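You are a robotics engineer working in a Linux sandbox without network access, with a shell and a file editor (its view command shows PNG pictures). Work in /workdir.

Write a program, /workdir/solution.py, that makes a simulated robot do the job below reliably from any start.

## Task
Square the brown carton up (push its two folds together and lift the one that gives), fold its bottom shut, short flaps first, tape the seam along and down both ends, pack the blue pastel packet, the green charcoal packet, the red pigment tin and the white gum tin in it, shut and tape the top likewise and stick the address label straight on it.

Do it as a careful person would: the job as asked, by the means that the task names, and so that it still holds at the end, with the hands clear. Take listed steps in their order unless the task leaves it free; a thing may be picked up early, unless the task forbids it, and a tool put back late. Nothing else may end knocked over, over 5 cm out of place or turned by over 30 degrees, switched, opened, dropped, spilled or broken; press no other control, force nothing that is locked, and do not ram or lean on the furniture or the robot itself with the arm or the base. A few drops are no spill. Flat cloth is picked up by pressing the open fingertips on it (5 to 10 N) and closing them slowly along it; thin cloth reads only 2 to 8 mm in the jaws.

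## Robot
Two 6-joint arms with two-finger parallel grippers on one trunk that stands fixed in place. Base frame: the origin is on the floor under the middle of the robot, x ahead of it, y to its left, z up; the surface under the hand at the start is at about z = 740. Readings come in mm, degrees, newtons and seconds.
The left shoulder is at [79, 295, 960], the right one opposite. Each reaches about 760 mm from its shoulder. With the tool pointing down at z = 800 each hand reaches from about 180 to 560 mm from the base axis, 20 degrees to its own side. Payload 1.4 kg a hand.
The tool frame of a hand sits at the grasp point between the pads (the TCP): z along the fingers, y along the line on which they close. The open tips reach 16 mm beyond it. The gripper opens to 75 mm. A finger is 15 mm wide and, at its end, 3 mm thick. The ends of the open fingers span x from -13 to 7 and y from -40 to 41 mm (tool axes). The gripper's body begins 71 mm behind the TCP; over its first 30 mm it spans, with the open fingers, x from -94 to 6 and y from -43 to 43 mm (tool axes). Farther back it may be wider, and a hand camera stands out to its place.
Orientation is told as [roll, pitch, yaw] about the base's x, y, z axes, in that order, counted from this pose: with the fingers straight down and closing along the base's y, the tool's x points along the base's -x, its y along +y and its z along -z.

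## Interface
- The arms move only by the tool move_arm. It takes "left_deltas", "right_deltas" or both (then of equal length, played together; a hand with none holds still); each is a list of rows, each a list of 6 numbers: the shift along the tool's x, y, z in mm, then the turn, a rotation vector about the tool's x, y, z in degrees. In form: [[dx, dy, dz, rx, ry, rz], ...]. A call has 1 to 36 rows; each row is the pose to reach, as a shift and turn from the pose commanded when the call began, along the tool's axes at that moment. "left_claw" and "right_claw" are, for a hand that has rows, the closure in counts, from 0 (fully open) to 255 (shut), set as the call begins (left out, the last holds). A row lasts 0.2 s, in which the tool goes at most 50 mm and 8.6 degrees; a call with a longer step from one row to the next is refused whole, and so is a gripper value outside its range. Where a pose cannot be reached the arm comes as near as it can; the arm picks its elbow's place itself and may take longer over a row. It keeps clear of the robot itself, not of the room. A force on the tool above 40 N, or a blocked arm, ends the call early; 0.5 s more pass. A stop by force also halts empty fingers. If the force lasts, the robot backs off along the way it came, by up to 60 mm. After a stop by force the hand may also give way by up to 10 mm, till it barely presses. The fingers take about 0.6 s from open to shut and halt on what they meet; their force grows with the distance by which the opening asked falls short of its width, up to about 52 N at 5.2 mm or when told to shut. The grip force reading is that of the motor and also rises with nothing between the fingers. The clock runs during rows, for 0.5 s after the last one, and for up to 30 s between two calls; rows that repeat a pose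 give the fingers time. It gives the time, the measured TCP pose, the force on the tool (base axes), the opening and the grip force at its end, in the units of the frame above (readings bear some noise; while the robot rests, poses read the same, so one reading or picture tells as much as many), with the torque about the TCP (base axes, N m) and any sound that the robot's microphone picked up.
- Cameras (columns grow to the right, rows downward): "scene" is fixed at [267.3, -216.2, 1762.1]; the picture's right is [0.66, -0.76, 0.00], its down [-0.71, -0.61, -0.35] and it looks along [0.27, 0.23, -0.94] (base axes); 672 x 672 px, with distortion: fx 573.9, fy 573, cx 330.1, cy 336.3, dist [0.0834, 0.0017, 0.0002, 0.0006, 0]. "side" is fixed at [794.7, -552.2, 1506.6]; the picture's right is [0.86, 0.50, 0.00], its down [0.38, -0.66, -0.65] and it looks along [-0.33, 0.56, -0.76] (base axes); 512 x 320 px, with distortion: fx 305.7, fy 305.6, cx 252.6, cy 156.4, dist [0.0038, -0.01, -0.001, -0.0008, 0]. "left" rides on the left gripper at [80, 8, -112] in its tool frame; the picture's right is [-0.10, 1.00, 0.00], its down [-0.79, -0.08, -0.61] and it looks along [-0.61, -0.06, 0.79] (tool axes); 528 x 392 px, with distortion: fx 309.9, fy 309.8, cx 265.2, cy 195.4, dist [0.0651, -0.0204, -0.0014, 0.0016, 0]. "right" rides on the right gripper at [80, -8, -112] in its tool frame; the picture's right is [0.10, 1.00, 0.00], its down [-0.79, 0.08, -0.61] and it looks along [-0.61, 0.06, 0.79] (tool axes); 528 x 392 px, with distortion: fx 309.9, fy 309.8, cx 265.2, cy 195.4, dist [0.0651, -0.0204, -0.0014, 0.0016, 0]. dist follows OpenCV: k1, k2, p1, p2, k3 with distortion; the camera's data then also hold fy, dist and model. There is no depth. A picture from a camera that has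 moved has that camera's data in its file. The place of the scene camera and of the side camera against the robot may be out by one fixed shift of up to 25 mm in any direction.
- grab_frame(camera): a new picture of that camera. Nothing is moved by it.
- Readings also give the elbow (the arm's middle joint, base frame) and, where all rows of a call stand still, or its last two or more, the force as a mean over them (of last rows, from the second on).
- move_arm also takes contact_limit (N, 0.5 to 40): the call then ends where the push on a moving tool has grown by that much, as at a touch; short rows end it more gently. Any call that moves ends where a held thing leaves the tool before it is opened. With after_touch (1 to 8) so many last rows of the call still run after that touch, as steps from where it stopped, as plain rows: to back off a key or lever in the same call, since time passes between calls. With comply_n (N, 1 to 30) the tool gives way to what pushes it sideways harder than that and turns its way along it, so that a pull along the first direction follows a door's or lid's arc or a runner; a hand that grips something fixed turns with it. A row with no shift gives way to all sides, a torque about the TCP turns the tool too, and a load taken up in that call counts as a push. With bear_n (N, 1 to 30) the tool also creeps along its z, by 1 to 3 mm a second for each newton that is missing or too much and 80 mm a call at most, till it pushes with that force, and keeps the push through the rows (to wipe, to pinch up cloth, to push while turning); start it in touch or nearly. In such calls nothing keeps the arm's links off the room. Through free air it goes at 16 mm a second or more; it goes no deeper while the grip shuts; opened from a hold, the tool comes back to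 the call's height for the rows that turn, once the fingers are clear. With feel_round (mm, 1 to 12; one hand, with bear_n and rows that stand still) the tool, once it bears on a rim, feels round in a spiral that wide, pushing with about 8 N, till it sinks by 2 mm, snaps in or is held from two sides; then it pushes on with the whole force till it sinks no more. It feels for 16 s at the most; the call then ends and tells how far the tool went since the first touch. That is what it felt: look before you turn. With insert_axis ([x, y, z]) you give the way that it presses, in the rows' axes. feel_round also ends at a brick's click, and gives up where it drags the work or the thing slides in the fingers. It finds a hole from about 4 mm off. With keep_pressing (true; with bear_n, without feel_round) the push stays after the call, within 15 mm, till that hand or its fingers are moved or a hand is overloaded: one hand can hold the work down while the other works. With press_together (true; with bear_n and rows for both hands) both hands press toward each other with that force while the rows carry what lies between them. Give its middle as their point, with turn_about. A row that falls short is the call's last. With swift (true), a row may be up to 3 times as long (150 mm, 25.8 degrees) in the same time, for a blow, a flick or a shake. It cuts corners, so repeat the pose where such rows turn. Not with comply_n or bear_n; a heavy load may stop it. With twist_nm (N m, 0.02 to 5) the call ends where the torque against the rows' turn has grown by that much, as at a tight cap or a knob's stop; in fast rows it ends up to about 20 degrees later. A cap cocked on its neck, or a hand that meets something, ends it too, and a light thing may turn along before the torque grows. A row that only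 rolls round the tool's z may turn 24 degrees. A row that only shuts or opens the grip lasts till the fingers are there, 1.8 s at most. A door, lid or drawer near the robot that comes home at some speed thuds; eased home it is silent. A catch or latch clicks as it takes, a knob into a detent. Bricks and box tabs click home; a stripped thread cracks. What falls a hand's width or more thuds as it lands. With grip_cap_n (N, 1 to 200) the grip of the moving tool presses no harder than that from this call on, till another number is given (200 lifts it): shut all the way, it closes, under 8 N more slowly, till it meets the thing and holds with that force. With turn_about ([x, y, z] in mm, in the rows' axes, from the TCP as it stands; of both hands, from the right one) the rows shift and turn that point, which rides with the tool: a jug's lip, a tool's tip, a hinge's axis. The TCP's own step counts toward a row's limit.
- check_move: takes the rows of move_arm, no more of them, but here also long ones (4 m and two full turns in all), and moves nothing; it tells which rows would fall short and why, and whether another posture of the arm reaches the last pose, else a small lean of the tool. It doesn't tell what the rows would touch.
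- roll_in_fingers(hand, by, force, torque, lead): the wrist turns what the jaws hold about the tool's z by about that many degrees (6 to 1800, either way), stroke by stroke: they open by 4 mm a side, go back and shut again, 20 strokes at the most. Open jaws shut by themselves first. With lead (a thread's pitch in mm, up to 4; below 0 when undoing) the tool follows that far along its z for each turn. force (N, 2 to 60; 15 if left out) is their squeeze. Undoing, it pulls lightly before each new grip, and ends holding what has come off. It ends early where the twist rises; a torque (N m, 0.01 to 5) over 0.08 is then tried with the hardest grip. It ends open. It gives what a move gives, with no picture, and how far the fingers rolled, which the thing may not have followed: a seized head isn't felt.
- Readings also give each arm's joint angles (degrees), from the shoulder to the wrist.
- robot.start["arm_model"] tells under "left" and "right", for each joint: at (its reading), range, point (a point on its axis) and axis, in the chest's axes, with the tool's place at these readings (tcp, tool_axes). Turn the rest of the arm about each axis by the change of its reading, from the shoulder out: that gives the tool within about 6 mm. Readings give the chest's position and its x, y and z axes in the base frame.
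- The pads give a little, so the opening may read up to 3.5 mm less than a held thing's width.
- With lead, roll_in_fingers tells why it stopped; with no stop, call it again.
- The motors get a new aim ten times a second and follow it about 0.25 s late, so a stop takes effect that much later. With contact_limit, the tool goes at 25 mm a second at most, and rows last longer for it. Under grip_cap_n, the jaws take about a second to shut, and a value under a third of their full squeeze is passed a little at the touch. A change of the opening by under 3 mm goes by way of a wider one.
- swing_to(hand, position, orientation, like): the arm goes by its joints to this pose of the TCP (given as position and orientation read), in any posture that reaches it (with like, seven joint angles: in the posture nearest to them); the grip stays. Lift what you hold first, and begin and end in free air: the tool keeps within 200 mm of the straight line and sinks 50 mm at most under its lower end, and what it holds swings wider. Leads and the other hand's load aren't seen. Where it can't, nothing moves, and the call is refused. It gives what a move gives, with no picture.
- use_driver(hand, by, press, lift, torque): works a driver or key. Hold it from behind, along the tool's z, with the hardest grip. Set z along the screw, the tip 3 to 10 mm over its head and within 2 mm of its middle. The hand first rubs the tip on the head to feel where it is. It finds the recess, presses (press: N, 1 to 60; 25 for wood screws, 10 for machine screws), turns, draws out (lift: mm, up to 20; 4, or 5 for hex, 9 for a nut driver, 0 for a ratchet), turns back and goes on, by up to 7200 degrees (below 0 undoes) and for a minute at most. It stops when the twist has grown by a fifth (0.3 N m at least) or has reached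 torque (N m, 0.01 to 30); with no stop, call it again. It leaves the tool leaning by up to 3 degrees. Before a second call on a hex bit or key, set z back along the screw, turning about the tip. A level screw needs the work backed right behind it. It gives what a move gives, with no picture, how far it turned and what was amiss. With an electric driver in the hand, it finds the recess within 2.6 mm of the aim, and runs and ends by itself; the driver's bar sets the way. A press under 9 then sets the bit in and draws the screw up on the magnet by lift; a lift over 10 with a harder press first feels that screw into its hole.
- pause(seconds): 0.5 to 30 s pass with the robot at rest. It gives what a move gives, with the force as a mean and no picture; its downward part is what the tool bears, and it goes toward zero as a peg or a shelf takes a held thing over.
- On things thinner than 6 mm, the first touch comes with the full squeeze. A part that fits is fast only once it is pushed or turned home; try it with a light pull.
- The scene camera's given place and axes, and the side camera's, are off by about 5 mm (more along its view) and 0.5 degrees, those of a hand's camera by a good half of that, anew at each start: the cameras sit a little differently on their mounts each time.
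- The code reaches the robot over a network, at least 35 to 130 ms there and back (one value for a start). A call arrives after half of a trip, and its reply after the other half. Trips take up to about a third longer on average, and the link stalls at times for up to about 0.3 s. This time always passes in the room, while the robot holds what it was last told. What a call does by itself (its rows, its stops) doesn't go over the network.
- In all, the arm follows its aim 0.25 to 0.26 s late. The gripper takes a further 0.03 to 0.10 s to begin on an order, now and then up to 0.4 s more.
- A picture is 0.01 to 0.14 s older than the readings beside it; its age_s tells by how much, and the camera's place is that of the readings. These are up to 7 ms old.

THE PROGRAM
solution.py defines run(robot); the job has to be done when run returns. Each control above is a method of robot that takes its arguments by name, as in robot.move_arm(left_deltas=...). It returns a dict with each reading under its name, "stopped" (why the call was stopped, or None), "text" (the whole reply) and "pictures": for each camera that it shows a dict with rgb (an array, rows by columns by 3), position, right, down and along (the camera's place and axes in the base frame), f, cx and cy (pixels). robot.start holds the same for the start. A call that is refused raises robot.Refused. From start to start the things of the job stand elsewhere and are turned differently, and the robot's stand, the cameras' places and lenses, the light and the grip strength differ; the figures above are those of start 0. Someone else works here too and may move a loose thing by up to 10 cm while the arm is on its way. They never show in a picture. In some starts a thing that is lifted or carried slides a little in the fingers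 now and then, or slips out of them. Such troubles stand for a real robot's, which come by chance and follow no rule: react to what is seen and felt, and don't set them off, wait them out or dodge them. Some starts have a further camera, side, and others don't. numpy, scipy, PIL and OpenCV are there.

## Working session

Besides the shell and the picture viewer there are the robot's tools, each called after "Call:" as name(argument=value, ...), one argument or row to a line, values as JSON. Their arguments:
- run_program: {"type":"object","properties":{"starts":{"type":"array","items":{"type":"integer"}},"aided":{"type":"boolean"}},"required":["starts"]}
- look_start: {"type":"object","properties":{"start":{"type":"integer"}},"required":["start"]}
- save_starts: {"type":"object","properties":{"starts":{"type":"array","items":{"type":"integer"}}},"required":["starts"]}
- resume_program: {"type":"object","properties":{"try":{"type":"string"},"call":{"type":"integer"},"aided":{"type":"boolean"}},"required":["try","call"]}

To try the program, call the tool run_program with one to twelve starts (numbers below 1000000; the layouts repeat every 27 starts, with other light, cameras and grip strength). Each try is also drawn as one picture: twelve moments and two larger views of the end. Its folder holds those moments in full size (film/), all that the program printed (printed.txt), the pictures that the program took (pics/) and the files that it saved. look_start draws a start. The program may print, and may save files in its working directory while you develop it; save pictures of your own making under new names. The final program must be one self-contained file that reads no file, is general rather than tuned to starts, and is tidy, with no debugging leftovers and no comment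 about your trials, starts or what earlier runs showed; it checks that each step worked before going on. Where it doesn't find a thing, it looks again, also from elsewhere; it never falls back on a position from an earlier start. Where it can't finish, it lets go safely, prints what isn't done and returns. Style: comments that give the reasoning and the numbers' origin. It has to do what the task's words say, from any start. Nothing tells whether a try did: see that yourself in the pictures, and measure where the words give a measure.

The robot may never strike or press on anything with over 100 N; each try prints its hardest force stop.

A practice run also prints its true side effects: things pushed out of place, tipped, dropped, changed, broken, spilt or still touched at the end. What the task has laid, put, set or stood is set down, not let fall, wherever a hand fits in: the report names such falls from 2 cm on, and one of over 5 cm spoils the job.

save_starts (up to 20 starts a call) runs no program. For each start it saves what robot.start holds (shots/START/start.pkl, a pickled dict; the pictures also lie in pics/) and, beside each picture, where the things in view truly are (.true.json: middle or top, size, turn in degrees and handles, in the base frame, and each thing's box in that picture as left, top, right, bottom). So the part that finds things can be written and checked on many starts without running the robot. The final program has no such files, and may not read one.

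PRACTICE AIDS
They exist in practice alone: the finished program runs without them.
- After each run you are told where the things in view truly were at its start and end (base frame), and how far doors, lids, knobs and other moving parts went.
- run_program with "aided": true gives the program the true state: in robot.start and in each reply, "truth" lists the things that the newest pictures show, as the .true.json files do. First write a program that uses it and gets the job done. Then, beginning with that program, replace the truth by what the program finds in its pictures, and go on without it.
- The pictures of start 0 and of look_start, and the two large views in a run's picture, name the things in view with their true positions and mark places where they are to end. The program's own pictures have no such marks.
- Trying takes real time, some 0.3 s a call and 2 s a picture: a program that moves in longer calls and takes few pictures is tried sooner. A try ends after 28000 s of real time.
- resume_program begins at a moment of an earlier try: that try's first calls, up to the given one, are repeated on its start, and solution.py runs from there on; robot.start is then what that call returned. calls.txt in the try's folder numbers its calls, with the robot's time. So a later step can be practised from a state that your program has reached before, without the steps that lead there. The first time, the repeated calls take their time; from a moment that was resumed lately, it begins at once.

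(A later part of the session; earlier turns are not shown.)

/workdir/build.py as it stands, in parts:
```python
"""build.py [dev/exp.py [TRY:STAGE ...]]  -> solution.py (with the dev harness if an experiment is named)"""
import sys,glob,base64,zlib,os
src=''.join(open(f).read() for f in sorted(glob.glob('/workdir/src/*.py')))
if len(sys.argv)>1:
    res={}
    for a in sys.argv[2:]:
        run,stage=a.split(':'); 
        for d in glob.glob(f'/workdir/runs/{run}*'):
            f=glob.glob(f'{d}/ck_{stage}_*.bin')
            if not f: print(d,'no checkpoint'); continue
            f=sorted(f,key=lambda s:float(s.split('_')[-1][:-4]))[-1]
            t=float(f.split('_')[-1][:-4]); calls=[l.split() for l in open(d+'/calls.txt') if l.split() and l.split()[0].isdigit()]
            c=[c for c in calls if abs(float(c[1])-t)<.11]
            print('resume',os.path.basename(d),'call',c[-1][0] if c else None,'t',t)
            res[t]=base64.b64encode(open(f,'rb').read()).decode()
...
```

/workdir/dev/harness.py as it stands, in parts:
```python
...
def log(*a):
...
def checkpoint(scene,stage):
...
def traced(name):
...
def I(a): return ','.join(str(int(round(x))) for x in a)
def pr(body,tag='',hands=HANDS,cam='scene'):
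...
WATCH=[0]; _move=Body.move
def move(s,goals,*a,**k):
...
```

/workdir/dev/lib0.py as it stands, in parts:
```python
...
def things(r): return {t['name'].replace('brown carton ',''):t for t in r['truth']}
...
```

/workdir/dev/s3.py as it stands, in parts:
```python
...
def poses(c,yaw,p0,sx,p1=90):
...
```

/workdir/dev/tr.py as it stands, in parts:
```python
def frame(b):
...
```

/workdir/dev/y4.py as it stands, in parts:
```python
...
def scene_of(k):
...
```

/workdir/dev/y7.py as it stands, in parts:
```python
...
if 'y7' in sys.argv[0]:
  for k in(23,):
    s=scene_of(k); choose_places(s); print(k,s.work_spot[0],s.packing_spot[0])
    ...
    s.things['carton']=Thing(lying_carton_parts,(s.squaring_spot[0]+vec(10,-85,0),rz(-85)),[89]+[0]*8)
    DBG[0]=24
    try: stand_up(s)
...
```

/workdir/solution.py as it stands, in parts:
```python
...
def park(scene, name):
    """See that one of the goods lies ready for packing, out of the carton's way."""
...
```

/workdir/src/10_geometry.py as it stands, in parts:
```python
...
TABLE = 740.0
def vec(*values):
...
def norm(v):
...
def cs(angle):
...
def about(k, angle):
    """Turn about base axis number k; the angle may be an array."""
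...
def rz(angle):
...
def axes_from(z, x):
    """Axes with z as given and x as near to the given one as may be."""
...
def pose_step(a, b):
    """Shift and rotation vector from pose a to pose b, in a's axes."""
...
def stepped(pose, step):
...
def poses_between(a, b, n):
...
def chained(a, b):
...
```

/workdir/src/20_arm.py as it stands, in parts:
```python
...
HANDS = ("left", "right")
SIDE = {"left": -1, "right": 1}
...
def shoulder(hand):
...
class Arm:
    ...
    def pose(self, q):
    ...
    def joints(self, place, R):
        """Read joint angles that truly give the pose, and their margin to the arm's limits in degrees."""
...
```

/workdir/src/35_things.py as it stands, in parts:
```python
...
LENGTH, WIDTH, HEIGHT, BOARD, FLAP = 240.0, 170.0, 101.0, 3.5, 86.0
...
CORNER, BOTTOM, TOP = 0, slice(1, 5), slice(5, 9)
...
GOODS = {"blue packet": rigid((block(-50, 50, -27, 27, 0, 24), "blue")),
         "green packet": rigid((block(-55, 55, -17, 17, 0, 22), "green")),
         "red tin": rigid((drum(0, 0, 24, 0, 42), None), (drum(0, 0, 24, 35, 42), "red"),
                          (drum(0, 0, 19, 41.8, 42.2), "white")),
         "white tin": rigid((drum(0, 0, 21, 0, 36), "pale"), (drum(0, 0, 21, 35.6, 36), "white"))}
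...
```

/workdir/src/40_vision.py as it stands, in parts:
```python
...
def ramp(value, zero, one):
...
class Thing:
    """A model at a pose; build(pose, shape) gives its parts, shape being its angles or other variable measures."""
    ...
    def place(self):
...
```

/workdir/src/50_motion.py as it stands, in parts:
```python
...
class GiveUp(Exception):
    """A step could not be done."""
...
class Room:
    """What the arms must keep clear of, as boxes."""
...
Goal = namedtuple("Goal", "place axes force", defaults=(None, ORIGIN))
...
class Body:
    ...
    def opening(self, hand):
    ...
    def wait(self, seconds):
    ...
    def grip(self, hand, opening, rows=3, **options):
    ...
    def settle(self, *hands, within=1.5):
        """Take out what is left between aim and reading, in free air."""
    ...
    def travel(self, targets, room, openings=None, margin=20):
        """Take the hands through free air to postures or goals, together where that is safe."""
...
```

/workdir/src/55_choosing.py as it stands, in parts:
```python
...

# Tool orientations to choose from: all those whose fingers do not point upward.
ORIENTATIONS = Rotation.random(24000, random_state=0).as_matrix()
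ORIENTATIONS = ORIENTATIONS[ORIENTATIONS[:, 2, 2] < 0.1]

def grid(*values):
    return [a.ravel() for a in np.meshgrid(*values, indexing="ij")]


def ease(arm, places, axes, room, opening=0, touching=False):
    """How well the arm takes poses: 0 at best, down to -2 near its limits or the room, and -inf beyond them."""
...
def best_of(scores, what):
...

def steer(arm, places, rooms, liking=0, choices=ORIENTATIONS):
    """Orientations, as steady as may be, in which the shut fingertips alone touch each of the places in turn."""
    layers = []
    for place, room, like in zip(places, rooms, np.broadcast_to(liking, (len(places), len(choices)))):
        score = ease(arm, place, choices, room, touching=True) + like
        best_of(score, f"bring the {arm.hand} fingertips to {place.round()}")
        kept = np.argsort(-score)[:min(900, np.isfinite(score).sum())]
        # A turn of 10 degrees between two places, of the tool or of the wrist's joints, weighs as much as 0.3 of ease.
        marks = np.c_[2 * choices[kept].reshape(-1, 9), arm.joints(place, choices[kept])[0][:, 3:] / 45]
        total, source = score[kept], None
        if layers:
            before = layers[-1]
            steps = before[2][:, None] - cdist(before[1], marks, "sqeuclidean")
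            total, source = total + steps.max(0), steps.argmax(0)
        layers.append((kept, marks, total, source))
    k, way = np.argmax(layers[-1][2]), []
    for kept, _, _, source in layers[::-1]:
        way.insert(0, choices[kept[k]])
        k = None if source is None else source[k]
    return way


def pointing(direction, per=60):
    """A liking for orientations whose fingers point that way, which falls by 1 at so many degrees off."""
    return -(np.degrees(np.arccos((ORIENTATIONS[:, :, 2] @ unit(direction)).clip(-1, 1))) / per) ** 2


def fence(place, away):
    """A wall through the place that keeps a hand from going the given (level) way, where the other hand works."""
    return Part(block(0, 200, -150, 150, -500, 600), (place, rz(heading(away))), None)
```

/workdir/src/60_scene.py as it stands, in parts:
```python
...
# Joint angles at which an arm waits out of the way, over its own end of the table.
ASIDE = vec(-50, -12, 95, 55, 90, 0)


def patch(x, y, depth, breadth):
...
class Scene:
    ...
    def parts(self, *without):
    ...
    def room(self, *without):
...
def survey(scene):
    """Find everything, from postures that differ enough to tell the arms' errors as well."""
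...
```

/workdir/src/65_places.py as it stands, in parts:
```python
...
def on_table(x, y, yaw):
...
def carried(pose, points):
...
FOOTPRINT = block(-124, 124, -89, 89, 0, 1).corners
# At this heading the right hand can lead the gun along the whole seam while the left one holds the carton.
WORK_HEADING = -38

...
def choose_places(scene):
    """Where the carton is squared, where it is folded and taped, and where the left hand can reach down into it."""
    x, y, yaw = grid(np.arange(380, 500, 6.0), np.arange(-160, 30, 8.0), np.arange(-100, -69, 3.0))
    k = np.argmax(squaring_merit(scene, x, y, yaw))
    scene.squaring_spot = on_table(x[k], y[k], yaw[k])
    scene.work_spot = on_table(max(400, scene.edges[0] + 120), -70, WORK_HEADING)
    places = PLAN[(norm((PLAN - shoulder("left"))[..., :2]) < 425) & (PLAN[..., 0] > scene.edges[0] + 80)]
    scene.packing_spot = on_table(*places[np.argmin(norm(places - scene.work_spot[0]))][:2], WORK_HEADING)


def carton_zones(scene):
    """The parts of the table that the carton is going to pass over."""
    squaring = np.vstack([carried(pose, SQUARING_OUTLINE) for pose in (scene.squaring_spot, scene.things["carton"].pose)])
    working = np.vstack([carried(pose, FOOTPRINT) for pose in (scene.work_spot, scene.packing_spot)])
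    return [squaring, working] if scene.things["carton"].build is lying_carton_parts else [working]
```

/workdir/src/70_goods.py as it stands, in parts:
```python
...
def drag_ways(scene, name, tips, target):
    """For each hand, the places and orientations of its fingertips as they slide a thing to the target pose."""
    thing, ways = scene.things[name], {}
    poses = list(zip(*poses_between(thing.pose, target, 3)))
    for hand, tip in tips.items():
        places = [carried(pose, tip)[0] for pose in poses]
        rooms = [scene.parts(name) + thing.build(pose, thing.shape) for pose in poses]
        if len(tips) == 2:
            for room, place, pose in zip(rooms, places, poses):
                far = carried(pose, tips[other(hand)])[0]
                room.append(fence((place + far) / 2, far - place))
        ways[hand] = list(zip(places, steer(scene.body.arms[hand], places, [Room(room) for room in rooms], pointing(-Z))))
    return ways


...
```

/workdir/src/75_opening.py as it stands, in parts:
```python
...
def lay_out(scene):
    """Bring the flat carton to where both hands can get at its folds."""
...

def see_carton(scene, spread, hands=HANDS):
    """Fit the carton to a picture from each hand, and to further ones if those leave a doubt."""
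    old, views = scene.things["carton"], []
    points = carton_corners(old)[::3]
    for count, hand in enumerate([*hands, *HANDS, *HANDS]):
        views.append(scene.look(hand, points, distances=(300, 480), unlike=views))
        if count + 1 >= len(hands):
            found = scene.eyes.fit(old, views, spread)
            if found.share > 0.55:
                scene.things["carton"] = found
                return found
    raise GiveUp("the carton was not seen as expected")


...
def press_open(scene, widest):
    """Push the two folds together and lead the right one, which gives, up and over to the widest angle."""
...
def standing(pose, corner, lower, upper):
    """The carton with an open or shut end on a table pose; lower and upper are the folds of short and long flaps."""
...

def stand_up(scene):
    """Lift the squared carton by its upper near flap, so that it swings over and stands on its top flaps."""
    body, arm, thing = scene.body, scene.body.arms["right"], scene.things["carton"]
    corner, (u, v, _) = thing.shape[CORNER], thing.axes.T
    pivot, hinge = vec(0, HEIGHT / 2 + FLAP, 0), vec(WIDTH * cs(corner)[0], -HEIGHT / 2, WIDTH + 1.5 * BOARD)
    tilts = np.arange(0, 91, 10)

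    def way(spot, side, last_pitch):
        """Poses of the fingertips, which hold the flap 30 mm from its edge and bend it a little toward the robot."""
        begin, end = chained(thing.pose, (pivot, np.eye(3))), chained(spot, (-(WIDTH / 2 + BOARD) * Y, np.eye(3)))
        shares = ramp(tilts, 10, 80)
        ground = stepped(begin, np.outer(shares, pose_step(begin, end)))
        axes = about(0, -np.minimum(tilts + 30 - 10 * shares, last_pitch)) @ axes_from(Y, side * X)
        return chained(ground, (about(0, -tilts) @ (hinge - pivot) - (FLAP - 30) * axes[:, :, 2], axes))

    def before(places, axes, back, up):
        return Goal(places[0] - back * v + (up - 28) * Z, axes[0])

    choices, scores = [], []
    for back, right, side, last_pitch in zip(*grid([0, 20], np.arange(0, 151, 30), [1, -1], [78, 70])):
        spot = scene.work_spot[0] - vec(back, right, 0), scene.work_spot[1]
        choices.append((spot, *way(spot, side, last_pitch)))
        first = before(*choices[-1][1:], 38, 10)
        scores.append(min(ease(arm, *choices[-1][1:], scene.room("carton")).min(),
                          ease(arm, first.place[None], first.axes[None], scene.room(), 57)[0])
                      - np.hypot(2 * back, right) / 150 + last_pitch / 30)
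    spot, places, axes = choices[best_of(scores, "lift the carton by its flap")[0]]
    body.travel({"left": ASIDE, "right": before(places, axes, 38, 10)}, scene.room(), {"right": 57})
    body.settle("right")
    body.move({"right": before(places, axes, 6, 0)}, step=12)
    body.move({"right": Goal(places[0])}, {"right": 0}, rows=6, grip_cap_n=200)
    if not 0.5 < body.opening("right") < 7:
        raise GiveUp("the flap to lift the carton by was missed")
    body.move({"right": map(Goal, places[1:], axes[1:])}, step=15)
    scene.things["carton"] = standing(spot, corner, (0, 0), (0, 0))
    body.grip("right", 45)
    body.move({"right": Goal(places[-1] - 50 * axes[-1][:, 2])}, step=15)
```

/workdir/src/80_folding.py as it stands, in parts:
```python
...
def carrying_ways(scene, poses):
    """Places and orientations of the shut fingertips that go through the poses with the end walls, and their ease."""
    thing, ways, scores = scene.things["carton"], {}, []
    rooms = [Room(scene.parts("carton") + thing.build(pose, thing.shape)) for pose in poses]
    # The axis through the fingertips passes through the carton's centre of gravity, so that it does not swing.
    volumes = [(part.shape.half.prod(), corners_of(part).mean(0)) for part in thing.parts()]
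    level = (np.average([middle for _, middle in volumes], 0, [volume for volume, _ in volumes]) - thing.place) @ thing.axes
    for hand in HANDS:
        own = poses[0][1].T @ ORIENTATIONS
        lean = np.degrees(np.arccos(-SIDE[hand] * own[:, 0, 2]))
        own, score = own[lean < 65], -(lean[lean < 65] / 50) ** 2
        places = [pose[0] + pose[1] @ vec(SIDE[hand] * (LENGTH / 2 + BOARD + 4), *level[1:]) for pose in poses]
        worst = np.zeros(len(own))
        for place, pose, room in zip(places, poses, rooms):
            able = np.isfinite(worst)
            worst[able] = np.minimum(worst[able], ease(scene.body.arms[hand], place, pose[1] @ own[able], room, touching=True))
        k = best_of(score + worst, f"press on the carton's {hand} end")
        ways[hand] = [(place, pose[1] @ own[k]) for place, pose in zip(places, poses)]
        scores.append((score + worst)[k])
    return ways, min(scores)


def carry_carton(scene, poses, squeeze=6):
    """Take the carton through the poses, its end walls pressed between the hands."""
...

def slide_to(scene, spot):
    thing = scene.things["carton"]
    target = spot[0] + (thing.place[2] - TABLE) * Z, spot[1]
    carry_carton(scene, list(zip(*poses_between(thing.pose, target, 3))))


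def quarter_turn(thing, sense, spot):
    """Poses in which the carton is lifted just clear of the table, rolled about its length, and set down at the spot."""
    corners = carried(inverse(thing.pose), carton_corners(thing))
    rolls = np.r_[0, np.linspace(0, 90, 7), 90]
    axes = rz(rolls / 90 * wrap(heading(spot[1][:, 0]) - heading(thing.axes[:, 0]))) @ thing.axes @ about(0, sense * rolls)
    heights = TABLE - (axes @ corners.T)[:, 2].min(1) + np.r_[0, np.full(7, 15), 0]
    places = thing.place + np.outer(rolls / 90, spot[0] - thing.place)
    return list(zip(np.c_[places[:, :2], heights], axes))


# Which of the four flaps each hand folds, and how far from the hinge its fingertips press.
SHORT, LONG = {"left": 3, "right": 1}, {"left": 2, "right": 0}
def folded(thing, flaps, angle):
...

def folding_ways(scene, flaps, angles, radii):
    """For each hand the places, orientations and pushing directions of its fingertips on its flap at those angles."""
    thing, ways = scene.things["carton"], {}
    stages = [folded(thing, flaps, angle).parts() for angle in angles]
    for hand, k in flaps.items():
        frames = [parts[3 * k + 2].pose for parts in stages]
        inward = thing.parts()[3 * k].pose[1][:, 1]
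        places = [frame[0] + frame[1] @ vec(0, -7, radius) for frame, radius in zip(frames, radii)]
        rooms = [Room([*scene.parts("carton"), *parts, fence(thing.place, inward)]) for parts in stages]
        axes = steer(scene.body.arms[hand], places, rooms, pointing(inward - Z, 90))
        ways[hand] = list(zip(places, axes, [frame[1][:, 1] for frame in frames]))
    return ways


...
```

```bash
cd /workdir && python - <<'E'
import re
p='src/55_choosing.py'; s=open(p).read()
a=s.index("# Tool orientations to choose"); b=s.index("def grid")
s=s[:a]+'''def cone(direction, spread, count=9000):
    """Orientations whose fingers point within so many degrees of a direction, and a liking that is -1 at the rim."""
    share, round_it, roll = np.random.default_rng(0).random((3, count))
    return axes_from(direction, vec(1, 2, 3)) @ rz(360 * round_it) @ about(0, spread * share ** 0.5) @ rz(360 * roll), -share


'''+s[b:]
s=s.replace("def steer(arm, places, rooms, liking=0, choices=ORIENTATIONS):","def steer(arm, places, rooms, cones):")
s=s.replace("for place, room, like in zip(places, rooms, np.broadcast_to(liking, (len(places), len(choices)))):\n        score = ease(arm, place, choices, room, touching=True) + like","for place, room, (choices, liking) in zip(places, rooms, cones):\n        score = ease(arm, place, choices, room, touching=True) + liking")
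s=s.replace("layers.append((kept, marks, total, source))","layers.append((choices[kept], marks, total, source))")
s=s.replace("way.insert(0, choices[kept[k]])","way.insert(0, kept[k])")
a=s.index("def pointing"); b=s.index("def fence")
s=s[:a]+s[b:]
open(p,'w').write(s)
p='src/60_scene.py'; s=open(p).read()
s=s.replace("ASIDE = vec(-50, -12, 95, 55, 90, 0)\n","ASIDE = vec(-50, -12, 95, 55, 90, 0)\nORIENTATIONS = cone(-Z, 95, 13000)[0]\n")
open(p,'w').write(s)
p='src/70_goods.py'; s=open(p).read()
s=s.replace("[Room(room) for room in rooms], pointing(-Z))))","map(Room, rooms), [cone(-Z, 70)] * 3)))")
open(p,'w').write(s)
p='src/65_places.py'; s=open(p).read()
a=s.index("    scene.work_spot = "); b=s.index("def carton_zones")
s=s[:a]+'''    front = max(390, scene.edges[0] + 92)
    scene.folding_spot = on_table(front, -10, -90)
    scene.taping_spot = on_table(max(400, scene.edges[0] + 120), -70, TAPING_HEADING)
    # With its fingers straight down, the left hand reaches about 470 mm from its shoulder.
    scene.packing_spot = on_table(front, 300 - np.sqrt(max(0, 450 ** 2 - (front - 60) ** 2)), -90)


'''+s[b:]
s=s.replace("WORK_HEADING","TAPING_HEADING").replace("(scene.work_spot, scene.packing_spot)","(scene.folding_spot, scene.taping_spot, scene.packing_spot)")
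s=s.replace("where it is folded and taped, and where","folded and taped, and where")
open(p,'w').write(s)
p='src/75_opening.py'; s=open(p).read()
s=s.replace("""    for back, right, side, last_pitch in zip(*grid([0, 20], np.arange(0, 151, 30), [1, -1], [78, 70])):
        spot = scene.work_spot[0] - vec(back, right, 0), scene.work_spot[1]""","""    for right, side, last_pitch in zip(*grid(np.arange(0, 241, 30), [1, -1], [78, 70])):
        spot = scene.folding_spot[0] - right * Y, scene.folding_spot[1]""")
s=s.replace("np.hypot(2 * back, right) / 150","right / 150")
open(p,'w').write(s)
p='src/80_folding.py'; s=open(p).read()
s=s.replace("""        own = poses[0][1].T @ ORIENTATIONS
        lean = np.degrees(np.arccos(-SIDE[hand] * own[:, 0, 2]))
        own, score = own[lean < 65], -(lean[lean < 65] / 50) ** 2
""","""        own, score = cone(-SIDE[hand] * X, 70)
""")
s=s.replace("def folding_ways(scene, flaps, angles, radii):","def folding_ways(scene, flaps, angles, radii, leans, spreads):")
s=s.replace("stages = [folded(thing, flaps, angle).parts() for angle in angles]\n","")
s=s.replace("        for hand, k in flaps","    for hand, k in flaps")
s=s.replace("frames = [parts[3 * k + 2].pose for parts in stages]","frames = [folded(thing, flaps, angle).parts()[3 * k + 2].pose for angle in angles]")
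s=s.replace("""        rooms = [Room([*scene.parts("carton"), *parts, fence(thing.place, inward)]) for parts in stages]
        axes = steer(scene.body.arms[hand], places, rooms, pointing(inward - Z, 90))
""","""        # The fingers may lie along the flap that they bend, so it is reckoned a little further on.
        rooms = [Room([*scene.parts("carton"), *folded(thing, flaps, angle + 6).parts(), fence(thing.place, inward)])
                 for angle in angles]
        cones = [cone(cs(lean)[1] * inward - cs(lean)[0] * Z, spread) for lean, spread in zip(leans, spreads)]
        axes = steer(scene.body.arms[hand], places, rooms, cones)
""")
open(p,'w').write(s)
E
sed -n '/^def folding_ways/,/^def crease/p' src/80_folding.py | head -8
cat > dev/y6.py <<'E'
__name__='x'
exec(open('/workdir/dev/y7.py').read())
def ws(hand,way,R0=np.eye(3)):
    a=s.body.arms[hand]; print('  ',hand,' '.join('(%s m%d)'%(I(100*R0.T@w[1][:,2]),a.joints(w[0],w[1])[1]) for w in way),'q6',I([a.joints(w[0],w[1])[0][5] for w in way]))
def T(f,*a):
    try: return f(*a)
    except GiveUp as e: print('  !!',e)
SA=np.r_[0,50,100,125,150,162]; SH=(SHORT,SA,np.interp(SA,[60,130],[64,58]),np.interp(SA,[0,120,162],[35,22,8]),np.interp(SA,[0,100,150],[45,40,22]))
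LA=np.r_[0:91:30]; LO=(LONG,LA,0*LA+64,0*LA+45,0*LA+70)
for k in(23,5):
    s=scene_of(k); choose_places(s); print(k,s.folding_spot[0],s.taping_spot[0],s.packing_spot[0])
    for n in GOODS: del s.things[n]
    R0=np.eye(3)
    s.things['carton']=Thing(lying_carton_parts,(s.squaring_spot[0]+vec(10,-85,0),rz(-85)),[89]+[0]*8)
    for h in HANDS: s.body.drives[h].aim=s.body.drives[h].sent=s.body.robot.cmd[h]=ASIDE
    s.body.opening=lambda h:3
    T(stand_up,s); print(' stood at',s.things['carton'].place,s.things['carton'].shape)
    for spot,lower in((s.folding_spot,(0,0)),(s.packing_spot,(90,90))):
        s.things['carton']=standing(spot,90,lower,(0,0)); print(' short',lower)
        for h,w in (T(folding_ways,s,*SH) or {}).items(): ws(h,w,R0)
        s.things['carton']=standing(spot,90,lower,(100,0)); print(' long')
        for h,w in (T(folding_ways,s,*LO) or {}).items(): ws(h,w,R0)
    for a,b,lower,upper in((s.folding_spot,s.taping_spot,(0,0),(100,55)),(s.taping_spot,s.packing_spot,(0,0),(90,90)),(s.packing_spot,s.taping_spot,(90,90),(100,55))):
        t=s.things['carton']=standing(a,90,lower,upper)
        r=T(carrying_ways,s,list(zip(*poses_between(t.pose,standing(b,90,lower,upper).pose,3)))); print(' slide',r and r[1])
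E
time python dev/y6.py
```

```text
def folding_ways(scene, flaps, angles, radii, leans, spreads):
    """For each hand the places, orientations and pushing directions of its fingertips on its flap at those angles."""
    thing, ways = scene.things["carton"], {}
    for hand, k in flaps.items():
        frames = [folded(thing, flaps, angle).parts()[3 * k + 2].pose for angle in angles]
        inward = thing.parts()[3 * k].pose[1][:, 1]
        places = [frame[0] + frame[1] @ vec(0, -7, radius) for frame, radius in zip(frames, radii)]
        # The fingers may lie along the flap that they bend, so it is reckoned a little further on.
23 [390. -10. 740.] [400. -70. 740.] [390.    -5.94 740.  ]
  !! no posture was found to lift the carton by its flap
 stood at [ 450. -157.  740.] [89.  0.  0.  0.  0.  0.  0.  0.  0.]
 short (0, 0)
   left (3,-50,-86 m21) (-1,-51,-86 m25) (-9,-49,-87 m30) (-9,-43,-90 m31) (-5,-30,-95 m32) (1,-15,-99 m31) q6 -59,-51,-53,-53,-55,-53
   right (-3,56,-83 m15) (-5,53,-85 m20) (-5,51,-86 m31) (-4,43,-90 m33) (-2,27,-96 m31) (-2,15,-99 m28) q6 -71,-62,-60,-59,-56,-57
 long
  !! no posture was found to bring the left fingertips to [425. -10. 965.]
 short (90, 90)
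   left (3,-50,-86 m39) (-1,-51,-86 m43) (-9,-49,-87 m47) (-9,-43,-90 m48) (-5,-30,-95 m49) (1,-15,-99 m48) q6 -60,-51,-54,-53,-55,-53
   right (-3,56,-83 m34) (-5,53,-85 m38) (-5,51,-86 m49) (-4,43,-90 m51) (-2,27,-96 m48) (-2,15,-99 m44) q6 -70,-61,-59,-58,-55,-56
 long
  !! no posture was found to bring the left fingertips to [425.  -6. 883.]
 slide -0.5185497424548665
 slide -0.5185497424548665
 slide -0.726600400071766
5 [460. -10. 740.] [488. -70. 740.] [460.    93.84 740.  ]
  !! no posture was found to lift the carton by its flap
 stood at [ 456. -157.  740.] [89.  0.  0.  0.  0.  0.  0.  0.  0.]
 short (0, 0)
   left (6,-56,-83 m12) (-1,-51,-86 m9) (-9,-49,-87 m11) (-9,-43,-90 m13) (-5,-30,-95 m15) (1,-15,-99 m16) q6 -58,-57,-60,-59,-61,-59
   right (9,54,-84 m17) (1,54,-84 m16) (-5,51,-86 m21) (-4,43,-90 m23) (-2,27,-96 m21) (-2,15,-99 m18) q6 -68,-62,-67,-66,-63,-64
 long
  !! no posture was found to bring the left fingertips to [554. -10. 991.]
 short (90, 90)
   left (3,-50,-86 m19) (-1,-51,-86 m23) (-9,-49,-87 m26) (-9,-43,-90 m28) (-5,-30,-95 m33) (1,-15,-99 m37) q6 -80,-72,-74,-73,-75,-72
   right (-3,56,-83 m30) (-5,53,-85 m22) (-5,51,-86 m25) (-4,43,-90 m25) (-2,27,-96 m19) (-2,15,-99 m14) q6 -61,-55,-54,-54,-52,-53
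 long
  !! no posture was found to bring the left fingertips to [554.  94. 908.]
 slide -0.7108410829529547
 slide -0.7108410829529547
 slide -0.8415689659467543
real	0m10.399s
user	0m8.986s
sys	0m1.593s
```

```bash
cd /workdir && sed -i 's/DBG\[0\]=24/DBG[0]=8/' dev/y7.py && python dev/y7.py
```

```text
Traceback (most recent call last):
  File "/workdir/dev/y7.py", line 15, in <module>
    s=scene_of(k); choose_places(s); print(k,s.work_spot[0],s.packing_spot[0])
                                             ^^^^^^^^^^^
AttributeError: 'Scene' object has no attribute 'work_spot'
```

```bash
cd /workdir && sed -i 's/s.work_spot/s.folding_spot/' dev/y7.py && python dev/y7.py
```

```text
23 [390. -10. 740.] [390.    -5.94 740.  ]
m18(j2)/g28(b56) m23(j2)/g92(b56) m31(j2)/g132(b56) m31(j4)/g115(b47) m14(j4)/g90(b47) m-7(j4)/g61(b47) m-18(j4)/g49(b47) m-16(j4)/g44(b47) m-14(j4)/g39(b47) m-11(j7)/g47(b47)
m14(j2)/g-6(b56)
m18(j2)/g28(b56) m23(j2)/g92(b56) m31(j2)/g132(b56) m31(j4)/g115(b47) m14(j4)/g90(b47) m2(j4)/g70(b47) m0(j4)/g58(b47) m0(j4)/g49(b47) m3(j4)/g43(b47) m4(j7)/g43(b47)
m14(j2)/g-6(b56)
m0(j2)/g64(b56) m12(j2)/g126(b47) m10(j6)/g135(b47) m5(j6)/g136(b47) m2(j6)/g120(b47) m0(j6)/g99(b47) m-3(j4)/g86(b47) m-4(j6)/g81(b47) m-7(j6)/g76(b47) m-5(j6)/g74(b47)
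m-11(j2)/g17(b2)
m0(j2)/g64(b56) m12(j2)/g126(b47) m10(j6)/g135(b47) m5(j6)/g136(b47) m2(j6)/g120(b47) m0(j6)/g106(b47) m-3(j6)/g99(b47) m-6(j6)/g92(b47) m-9(j6)/g87(b47) m-6(j6)/g82(b47)
m-11(j2)/g17(b2)
no posture was found to lift the carton by its flap
```

```bash
cd /workdir && python - <<'E'
p='src/75_opening.py'; s=open(p).read()
s=s.replace("vec(WIDTH * cs(corner)[0], -HEIGHT / 2, WIDTH + 1.5 * BOARD)","vec(WIDTH * cs(corner)[0] + 30, -HEIGHT / 2, WIDTH + 1.5 * BOARD)")
s=s.replace("about(0, -np.minimum(tilts + 30 - 10 * shares, last_pitch))","about(0, -np.linspace(32, last_pitch, len(tilts)))")
s=s.replace("""        shares = ramp(tilts, 10, 80)
        ground = stepped(begin, np.outer(shares, pose_step(begin, end)))""","""        ground = stepped(begin, np.outer(ramp(tilts, 10, 80), pose_step(begin, end)))""")
s=s.replace("for right, side, last_pitch in zip(*grid(np.arange(0, 241, 30), [1, -1], [78, 70])):","for right, side, last_pitch in zip(*grid(np.arange(0, 241, 30), [1], [78, 70])):")
open(p,'w').write(s)
E
sed -i 's/DBG\[0\]=8/DBG[0]=0/; s/for k in(23,)/for k in(23,5)/' dev/y7.py; sed -i 's/    if DBG\[0\]: print.*/    if len(axes)==10 and 1: print(I(places[-1]),I(100*axes[-1][:,2]),I(arm.joints(places,axes)[1]),"%.1f"%_ease(arm,places,axes,room,opening,touching).min())\n    if len(axes)==1 and not DBG[0]: print(why(arm,places,axes,room,opening,touching)); DBG[0]=1/' dev/y7.py; python dev/y7.py
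```

```text
23 [390. -10. 740.] [390.    -5.94 740.  ]
465,-43,982 21,0,-98 12,18,23,31,36,27,18,11,4,-11 -inf
m6(j2)/g15(b3)
458,-43,980 34,0,-94 12,18,22,29,36,33,26,21,17,13 0.0
465,-73,982 21,0,-98 12,18,23,29,37,28,20,14,9,1 -inf
458,-73,980 34,0,-94 12,18,22,28,34,34,28,23,20,18 0.0
465,-103,982 21,0,-98 12,18,22,28,35,29,22,16,12,6 -0.4
458,-103,980 34,0,-94 12,18,21,26,32,35,30,26,23,21 0.0
465,-133,982 21,0,-98 12,18,21,27,33,30,23,18,15,10 -0.0
458,-133,980 34,0,-94 12,18,20,25,30,36,31,27,26,24 0.0
465,-163,982 21,0,-98 12,18,21,26,31,31,24,20,17,13 0.0
458,-163,980 34,0,-94 12,18,20,24,28,34,32,29,27,26 0.0
465,-193,982 21,0,-98 12,18,20,24,30,31,25,21,18,15 0.0
458,-193,980 34,0,-94 12,18,19,22,27,31,33,30,29,28 0.0
465,-223,982 21,0,-98 12,18,19,23,28,32,26,22,20,16 0.0
458,-223,980 34,0,-94 12,18,18,21,25,29,33,31,30,29 0.0
465,-253,982 21,0,-98 12,18,19,22,27,32,27,23,20,17 0.0
458,-253,980 34,0,-94 12,18,18,20,23,27,31,32,31,30 0.0
465,-283,982 21,0,-98 12,18,18,21,25,30,27,23,21,18 0.0
458,-283,980 34,0,-94 12,18,17,19,22,25,29,32,31,31 0.0
the flap to lift the carton by was missed
5 [460. -10. 740.] [460.    93.84 740.  ]
535,-43,982 21,0,-98 13,19,26,35,35,25,14,1,-10,-23 -inf
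m7(j2)/g15(b3)
528,-43,980 34,0,-94 13,18,25,33,41,32,24,16,7,-6 -inf
535,-73,982 21,0,-98 13,19,25,33,36,26,17,7,-11,-16 -inf
528,-73,980 34,0,-94 13,18,24,31,39,34,26,20,14,2 -0.8
535,-103,982 21,0,-98 13,19,25,32,37,28,19,10,2,-10 -inf
528,-103,980 34,0,-94 13,18,23,30,38,35,28,22,18,9 -0.1
535,-133,982 21,0,-98 13,19,24,31,38,29,21,13,7,-11 -inf
528,-133,980 34,0,-94 13,18,23,29,36,36,30,25,21,16 0.0
535,-163,982 21,0,-98 13,19,23,30,37,30,22,15,10,-3 -inf
528,-163,980 34,0,-94 13,18,22,28,34,37,31,27,24,19 0.0
535,-193,982 21,0,-98 13,19,23,29,35,31,23,17,12,2 -0.8
528,-193,980 34,0,-94 13,18,22,26,32,38,32,28,25,21 0.0
535,-223,982 21,0,-98 13,19,22,27,34,31,24,19,14,5 -0.5
528,-223,980 34,0,-94 13,18,21,25,31,37,33,29,27,23 0.0
535,-253,982 21,0,-98 13,19,21,26,33,32,25,20,15,7 -0.3
528,-253,980 34,0,-94 13,18,20,24,29,35,34,30,28,24 0.0
535,-283,982 21,0,-98 13,19,21,25,31,32,26,20,16,8 -0.2
528,-283,980 34,0,-94 13,18,20,23,28,34,35,31,29,25 0.0
the flap to lift the carton by was missed
```

```bash
cd /workdir && python - <<'E'
p='src/75_opening.py'; s=open(p).read()
a=s.index("def stand_up")
s=s[:a]+'''def stand_up(scene):
    """Lift the squared carton by its upper near flap, so that it swings over and stands on its top flaps."""
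    body, thing = scene.body, scene.things["carton"]
    corner, v, tilts = thing.shape[CORNER], thing.axes[:, 1], np.arange(0, 91, 10)
    pivot, hinge = vec(0, HEIGHT / 2 + FLAP, 0), vec(WIDTH * cs(corner)[0] + 30, -HEIGHT / 2, WIDTH + 1.5 * BOARD)
    # The fingers hold the flap 30 mm from its edge.  The wrist's range has them bend it out at first and
    # in at the end, which about cancels.
    axes = about(0, -np.linspace(32, 78, len(tilts))) @ axes_from(Y, X)
    tips = about(0, -tilts) @ (hinge - pivot) - (FLAP - 30) * axes[:, :, 2], axes

    def way(spot):
        begin, end = chained(thing.pose, (pivot, np.eye(3))), chained(spot, (-(WIDTH / 2 + BOARD) * Y, np.eye(3)))
        return chained(stepped(begin, np.outer(ramp(tilts, 10, 80), pose_step(begin, end))), tips)

    # It is set down as near to the folding spot as the right hand reaches.
    spots = [(scene.folding_spot[0] - right * Y, scene.folding_spot[1]) for right in range(0, 241, 20)]
    scores = [ease(body.arms["right"], *way(spot), scene.room("carton")).min() - k / 8 for k, spot in enumerate(spots)]
    spot = spots[best_of(scores, "lift the carton by its flap")[0]]
    places, axes = way(spot)
    body.travel({"left": ASIDE, "right": Goal(places[0] - 38 * v - 19 * Z, axes[0])}, scene.room(), {"right": 57})
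    body.settle("right")
    body.move({"right": Goal(places[0] - 6 * v - 30 * Z)}, step=10)
    body.move({"right": Goal(places[0])}, {"right": 0}, rows=6, grip_cap_n=200)
    if not 0.5 < body.opening("right") < 7:
        raise GiveUp("the flap to lift the carton by was missed")
    body.move({"right": map(Goal, places[1:], axes[1:])}, step=15)
    scene.things["carton"] = standing(spot, corner, (0, 0), (0, 0))
    body.grip("right", 45)
    body.move({"right": Goal(places[-1] - 50 * axes[-1][:, 2])}, step=15)
'''
s=s.replace('''def see_carton(scene, spread, hands=HANDS):
    """Fit the carton to a picture from each hand, and to further ones if those leave a doubt."""
    old, views = scene.things["carton"], []
''','''def see_carton(scene, shift=10, corner=3, flaps=10, hands=HANDS):
    """Fit the carton to a picture from each hand, and to further ones if those leave a doubt."""
    old, views = scene.things["carton"], []
    spread = np.r_[shift, shift, 0, 0, 0, shift / 2.5, corner, np.zeros(4), np.full(4, flaps)]
''')
open(p,'w').write(s)
p='src/65_places.py'; s=open(p).read()
a=s.index("    front = max(390"); b=s.index("def carton_zones")
s=s[:a]+'''    scene.taping_spot = on_table(max(400, scene.edges[0] + 120), -70, TAPING_HEADING)
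    # Pointing straight down, the left hand reaches 470 mm from its shoulder; its end wall lies 120 mm nearer.
    x = max(390, scene.edges[0] + 92)
    scene.packing_spot, scene.folding_spot = (on_table(x, 300 - np.sqrt(max(0, reach ** 2 - (x - 60) ** 2)), -90)
                                              for reach in (450, 520))


'''+s[b:]
open(p,'w').write(s)
p='src/80_folding.py'; s=open(p).read()
a=s.index("# Which of the four flaps")
s=s[:a]+'''# How a pair of flaps is creased: which flap each hand takes, and at some of its angles the fingertips' distance
# from the hinge, the hand's lean, how far it may stray from that, and the push that such board needs.
# A crease springs back by over a third, so the short flaps go right in to the wall to lie level afterward.
Creasing = namedtuple("Creasing", "flaps angles radii leans spreads pushes")
SHORT = Creasing({"left": 3, "right": 1}, *vec((0, 64, 35, 45, 1.5), (25, 64, 35, 45, 2), (50, 64, 32, 45, 2.6),
                                               (75, 63, 28, 45, 3.1), (100, 61, 25, 40, 3.7), (125, 58, 20, 30, 4.2),
                                               (150, 58, 12, 22, 4.8), (162, 58, 8, 22, 5)).T)
LONG = Creasing({"left": 2, "right": 0}, *vec(*[(angle, 64, 45, 70, 2 + angle / 13) for angle in range(0, 91, 15)]).T)


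def folded(thing, creasing, angle):
    shape = thing.shape.copy()
    shape[TOP][list(creasing.flaps.values())] = angle
    return Thing(thing.build, thing.pose, shape)


def folding_ways(scene, creasing):
    """For each hand the places, orientations and pushing directions of its fingertips on its flap."""
    thing, ways = scene.things["carton"], {}
    for hand, k in creasing.flaps.items():
        frames = [folded(thing, creasing, angle).parts()[3 * k + 2].pose for angle in creasing.angles]
        inward = thing.parts()[3 * k].pose[1][:, 1]
        places = [frame[0] + frame[1] @ vec(0, -7, radius) for frame, radius in zip(frames, creasing.radii)]
        # The fingers may lie along the flap that they bend, so it is reckoned a little further on.
        rooms = [Room([*scene.parts("carton"), *folded(thing, creasing, angle + 6).parts(), fence(thing.place, inward)])
                 for angle in creasing.angles]
        cones = [cone(cs(lean)[1] * inward - cs(lean)[0] * Z, spread) for lean, spread in zip(creasing.leans, creasing.spreads)]
        ways[hand] = list(zip(places, steer(scene.body.arms[hand], places, rooms, cones), [frame[1][:, 1] for frame in frames]))
    return ways


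def crease(scene, creasing):
    """Bend two opposite flaps at once, so that the two pushes cancel, and hold them till the creases have set."""
    body, ways = scene.body, folding_ways(scene, creasing)
    angles, pushes = creasing.angles, creasing.pushes

    def at(k, push=0, gap=0):
        return {hand: Goal(way[k][0] - gap * way[k][2], way[k][1], push * way[k][2]) for hand, way in ways.items()}

    def follow(*stages, **options):
        body.move({hand: [stage[hand] for stage in stages] for hand in HANDS}, **options)

    # A flap may lean outward, or be bent part of the way already.
    least = scene.things["carton"].shape[TOP][list(creasing.flaps.values())].min()
    first = max(0, np.searchsorted(angles, least) - 1)
    body.travel(at(first, gap=20 + 1.2 * max(0, -least)), scene.room(), dict.fromkeys(HANDS, 0))
    body.settle(*HANDS)
    follow(at(first, gap=5), rows=3)
    extra = 0
    for k in [*range(first + 1, len(angles)), -1]:
        follow(at(k, pushes[k] + extra), rows=4)
        # The stiffness of the board is not known beforehand: what the hands lag behind is made up for.
        extra += np.clip(0.15 * np.mean([(way[k][0] - body.pose(hand)[0]) @ way[k][2] for hand, way in ways.items()]), -2, 2)
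    body.wait(5)
    rest = 0.62 * angles[-1]
    back = [k for k in range(len(angles) - 1)[::-1] if angles[k] > rest - 30]
    follow(*[at(k, 0.4 * pushes[k] * (angles[k] > rest + 10), 4) for k in back], at(back[-1], gap=25), rows=3)
    scene.things["carton"] = folded(scene.things["carton"], creasing, rest)
'''
s=s.replace('''def slide_to(scene, spot):
    thing = scene.things["carton"]
    target = spot[0] + (thing.place[2] - TABLE) * Z, spot[1]
    carry_carton(scene, list(zip(*poses_between(thing.pose, target, 3))))
''','''def slide_to(scene, spot, within):
    """See that the standing carton is at the spot, to within so many mm at its ends."""
    for _ in range(3):
        thing = scene.things["carton"]
        target = spot[0] + (thing.place[2] - TABLE) * Z, spot[1]
        if norm(carried(thing.pose, FOOTPRINT) - carried(target, FOOTPRINT)).max() < within:
            return
        carry_carton(scene, list(zip(*poses_between(thing.pose, target, 4))))
        see_carton(scene)
''')
s=s.replace('''def quarter_turn(thing, sense, spot):
    """Poses in which the carton is lifted just clear of the table, rolled about its length, and set down at the spot."""''','''def quarter_turn(thing, spot):
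    """Poses in which the carton is lifted just clear of the table, rolled away from the robot, and set down at the spot."""''').replace("about(0, sense * rolls)","about(0, -rolls)")
open(p,'w').write(s)
E
cat > dev/flow.py <<'E'
for n in('draw_near','shift_good','drag','press_open','stand_up','crease','carry_carton','see_carton'): traced(n)
def stages(scene,*steps):
    done=getattr(scene,'done',0)
    for k,(name,f) in enumerate(steps):
        if k>=done: f(scene); scene.done=k+1; checkpoint(scene,name); pr(scene.body,name,[])
def s_survey(s): survey(s); choose_places(s)
def s_park(s):
    for n in sorted(GOODS,key=lambda n:norm(s.things[n].place-shoulder('left'))):
        for k in range(3):
            try: park(s,n); break
            except GiveUp as e: log('again',e)
    lay_out(s)
def s_open(s): WATCH[0]=1; press_open(s,142); see_carton(s,15,8,0)
def s_stand(s): WATCH[0]=1; stand_up(s); see_carton(s,15); slide_to(s,s.folding_spot,45)
def s_short(s): WATCH[0]=1; crease(s,SHORT); see_carton(s)
def s_slide(s): WATCH[0]=1; slide_to(s,s.taping_spot,20)
def s_long(s): WATCH[0]=1; crease(s,LONG); see_carton(s)
FIRST=[('survey',s_survey),('laid',s_park),('open',s_open),('stood',s_stand),('short',s_short),('slid',s_slide),('long',s_long)]
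E
cat dev/flow.py > dev/x4.py; echo "def main(scene): stages(scene,*FIRST)" >> dev/x4.py
cat > dev/y6.py <<'E'
__name__='x'
exec(open('/workdir/dev/y4.py').read())
see_carton=lambda *a,**k:None
for k in(23,5):
    s=scene_of(k); choose_places(s); print(k,s.folding_spot[0],s.taping_spot[0],s.packing_spot[0])
    for n in GOODS: del s.things[n]
    s.things['carton']=Thing(lying_carton_parts,(s.squaring_spot[0]+vec(10,-85,0),rz(-85)),[89]+[0]*8)
    for h in HANDS: s.body.drives[h].aim=s.body.drives[h].sent=s.body.robot.cmd[h]=ASIDE
    s.body.opening=lambda h:3
    stand_up(s); print(' stood at',s.things['carton'].place); slide_to(s,s.folding_spot,45); crease(s,SHORT); slide_to(s,s.taping_spot,20); crease(s,LONG)
    s.things['carton']=standing(s.taping_spot,90,(0,0),(90,90)); slide_to(s,s.packing_spot,20)
    for i in range(2): carry_carton(s,quarter_turn(s.things['carton'],s.packing_spot)); print(s.things['carton'].place,s.things['carton'].axes[:,2])
    s.things['carton']=standing(s.packing_spot,90,(90,90),(0,0));crease(s,SHORT); slide_to(s,s.taping_spot,20); crease(s,LONG); print(s.body.robot.t)
E
time python dev/y6.py && python build.py dev/x4.py
```

```text
23 [ 390.   -101.87  740.  ] [400. -70. 740.] [390.    -5.94 740.  ]
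 stood at [ 390.   -101.87  876.5 ]
[390.    -5.94 828.5 ] [1. 0. 0.]
[390.    -5.94 792.25] [ 0.  0. -1.]
189.4000000000001
5 [460.   -32.26 740.  ] [488. -70. 740.] [460.    93.84 740.  ]Traceback (most recent call last):
  File "/workdir/dev/y6.py", line 10, in <module>
    stand_up(s); print(' stood at',s.things['carton'].place); slide_to(s,s.folding_spot,45); crease(s,SHORT); slide_to(s,s.taping_spot,20); crease(s,LONG)
    ~~~~~~~~^^^
  File "/workdir/src/75_opening.py", line 127, in stand_up
    body.move({"right": Goal(places[-1] - 50 * axes[-1][:, 2])}, step=15)
    ~~~~~~~~~^^^^^^^^^^^^^^^^^^^^^^^^^^^^^^^^^^^^^^^^^^^^^^^^^^^^^^^^^^^^
  File "/workdir/dev/harness.py", line 84, in move
    _move(s,goals,*a,**k)
    ~~~~~^^^^^^^^^^^^^^^^
  File "/workdir/src/50_motion.py", line 255, in move
    raise GiveUp(f"the {hand} hand cannot reach {places[margins.argmin()].round()}")
x.GiveUp: the right hand cannot reach [ 525. -245. 1031.]

real	0m12.637s
user	0m10.783s
sys	0m2.020s
```

```bash
cd /workdir && python - <<'E'
p='src/75_opening.py'; s=open(p).read()
s=s.replace("thing.axes[:, 1], np.arange(0, 91, 10)","thing.axes[:, 1], np.r_[0:91:10, 90]")
s=s.replace("""    # in at the end, which about cancels.
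    axes = about(0, -np.linspace(32, 78, len(tilts))) @ axes_from(Y, X)
    tips = about(0, -tilts) @ (hinge - pivot) - (FLAP - 30) * axes[:, :, 2], axes
""","""    # in at the end, which about cancels.  The last pose is the one in which they have let go and drawn back.
    axes = about(0, -np.r_[np.linspace(32, 78, 10), 62]) @ axes_from(Y, X)
    tips = about(0, -tilts) @ (hinge - pivot) - (FLAP - 30) * axes[:, :, 2], axes
    tips[0][-1] = tips[0][-2] + 44 * Z
""")
s=s.replace("map(Goal, places[1:], axes[1:])","map(Goal, places[1:-1], axes[1:-1])")
s=s.replace("Goal(places[-1] - 50 * axes[-1][:, 2])","Goal(places[-1], axes[-1])")
open(p,'w').write(s)
E
time python dev/y6.py && python build.py dev/x4.py
```

```text
23 [ 390.   -101.87  740.  ] [400. -70. 740.] [390.    -5.94 740.  ]
 stood at [ 390.   -101.87  876.5 ]
[390.    -5.94 828.5 ] [1. 0. 0.]
[390.    -5.94 792.25] [ 0.  0. -1.]
189.4000000000001
5 [460.   -32.26 740.  ] [488. -70. 740.] [460.    93.84 740.  ]
 stood at [ 460.   -212.26  876.5 ]
[460.    93.84 828.5 ] [1. 0. 0.]
[460.    93.84 792.25] [ 0.  0. -1.]
212.00000000000017
real	0m26.454s
user	0m22.055s
sys	0m3.949s
```

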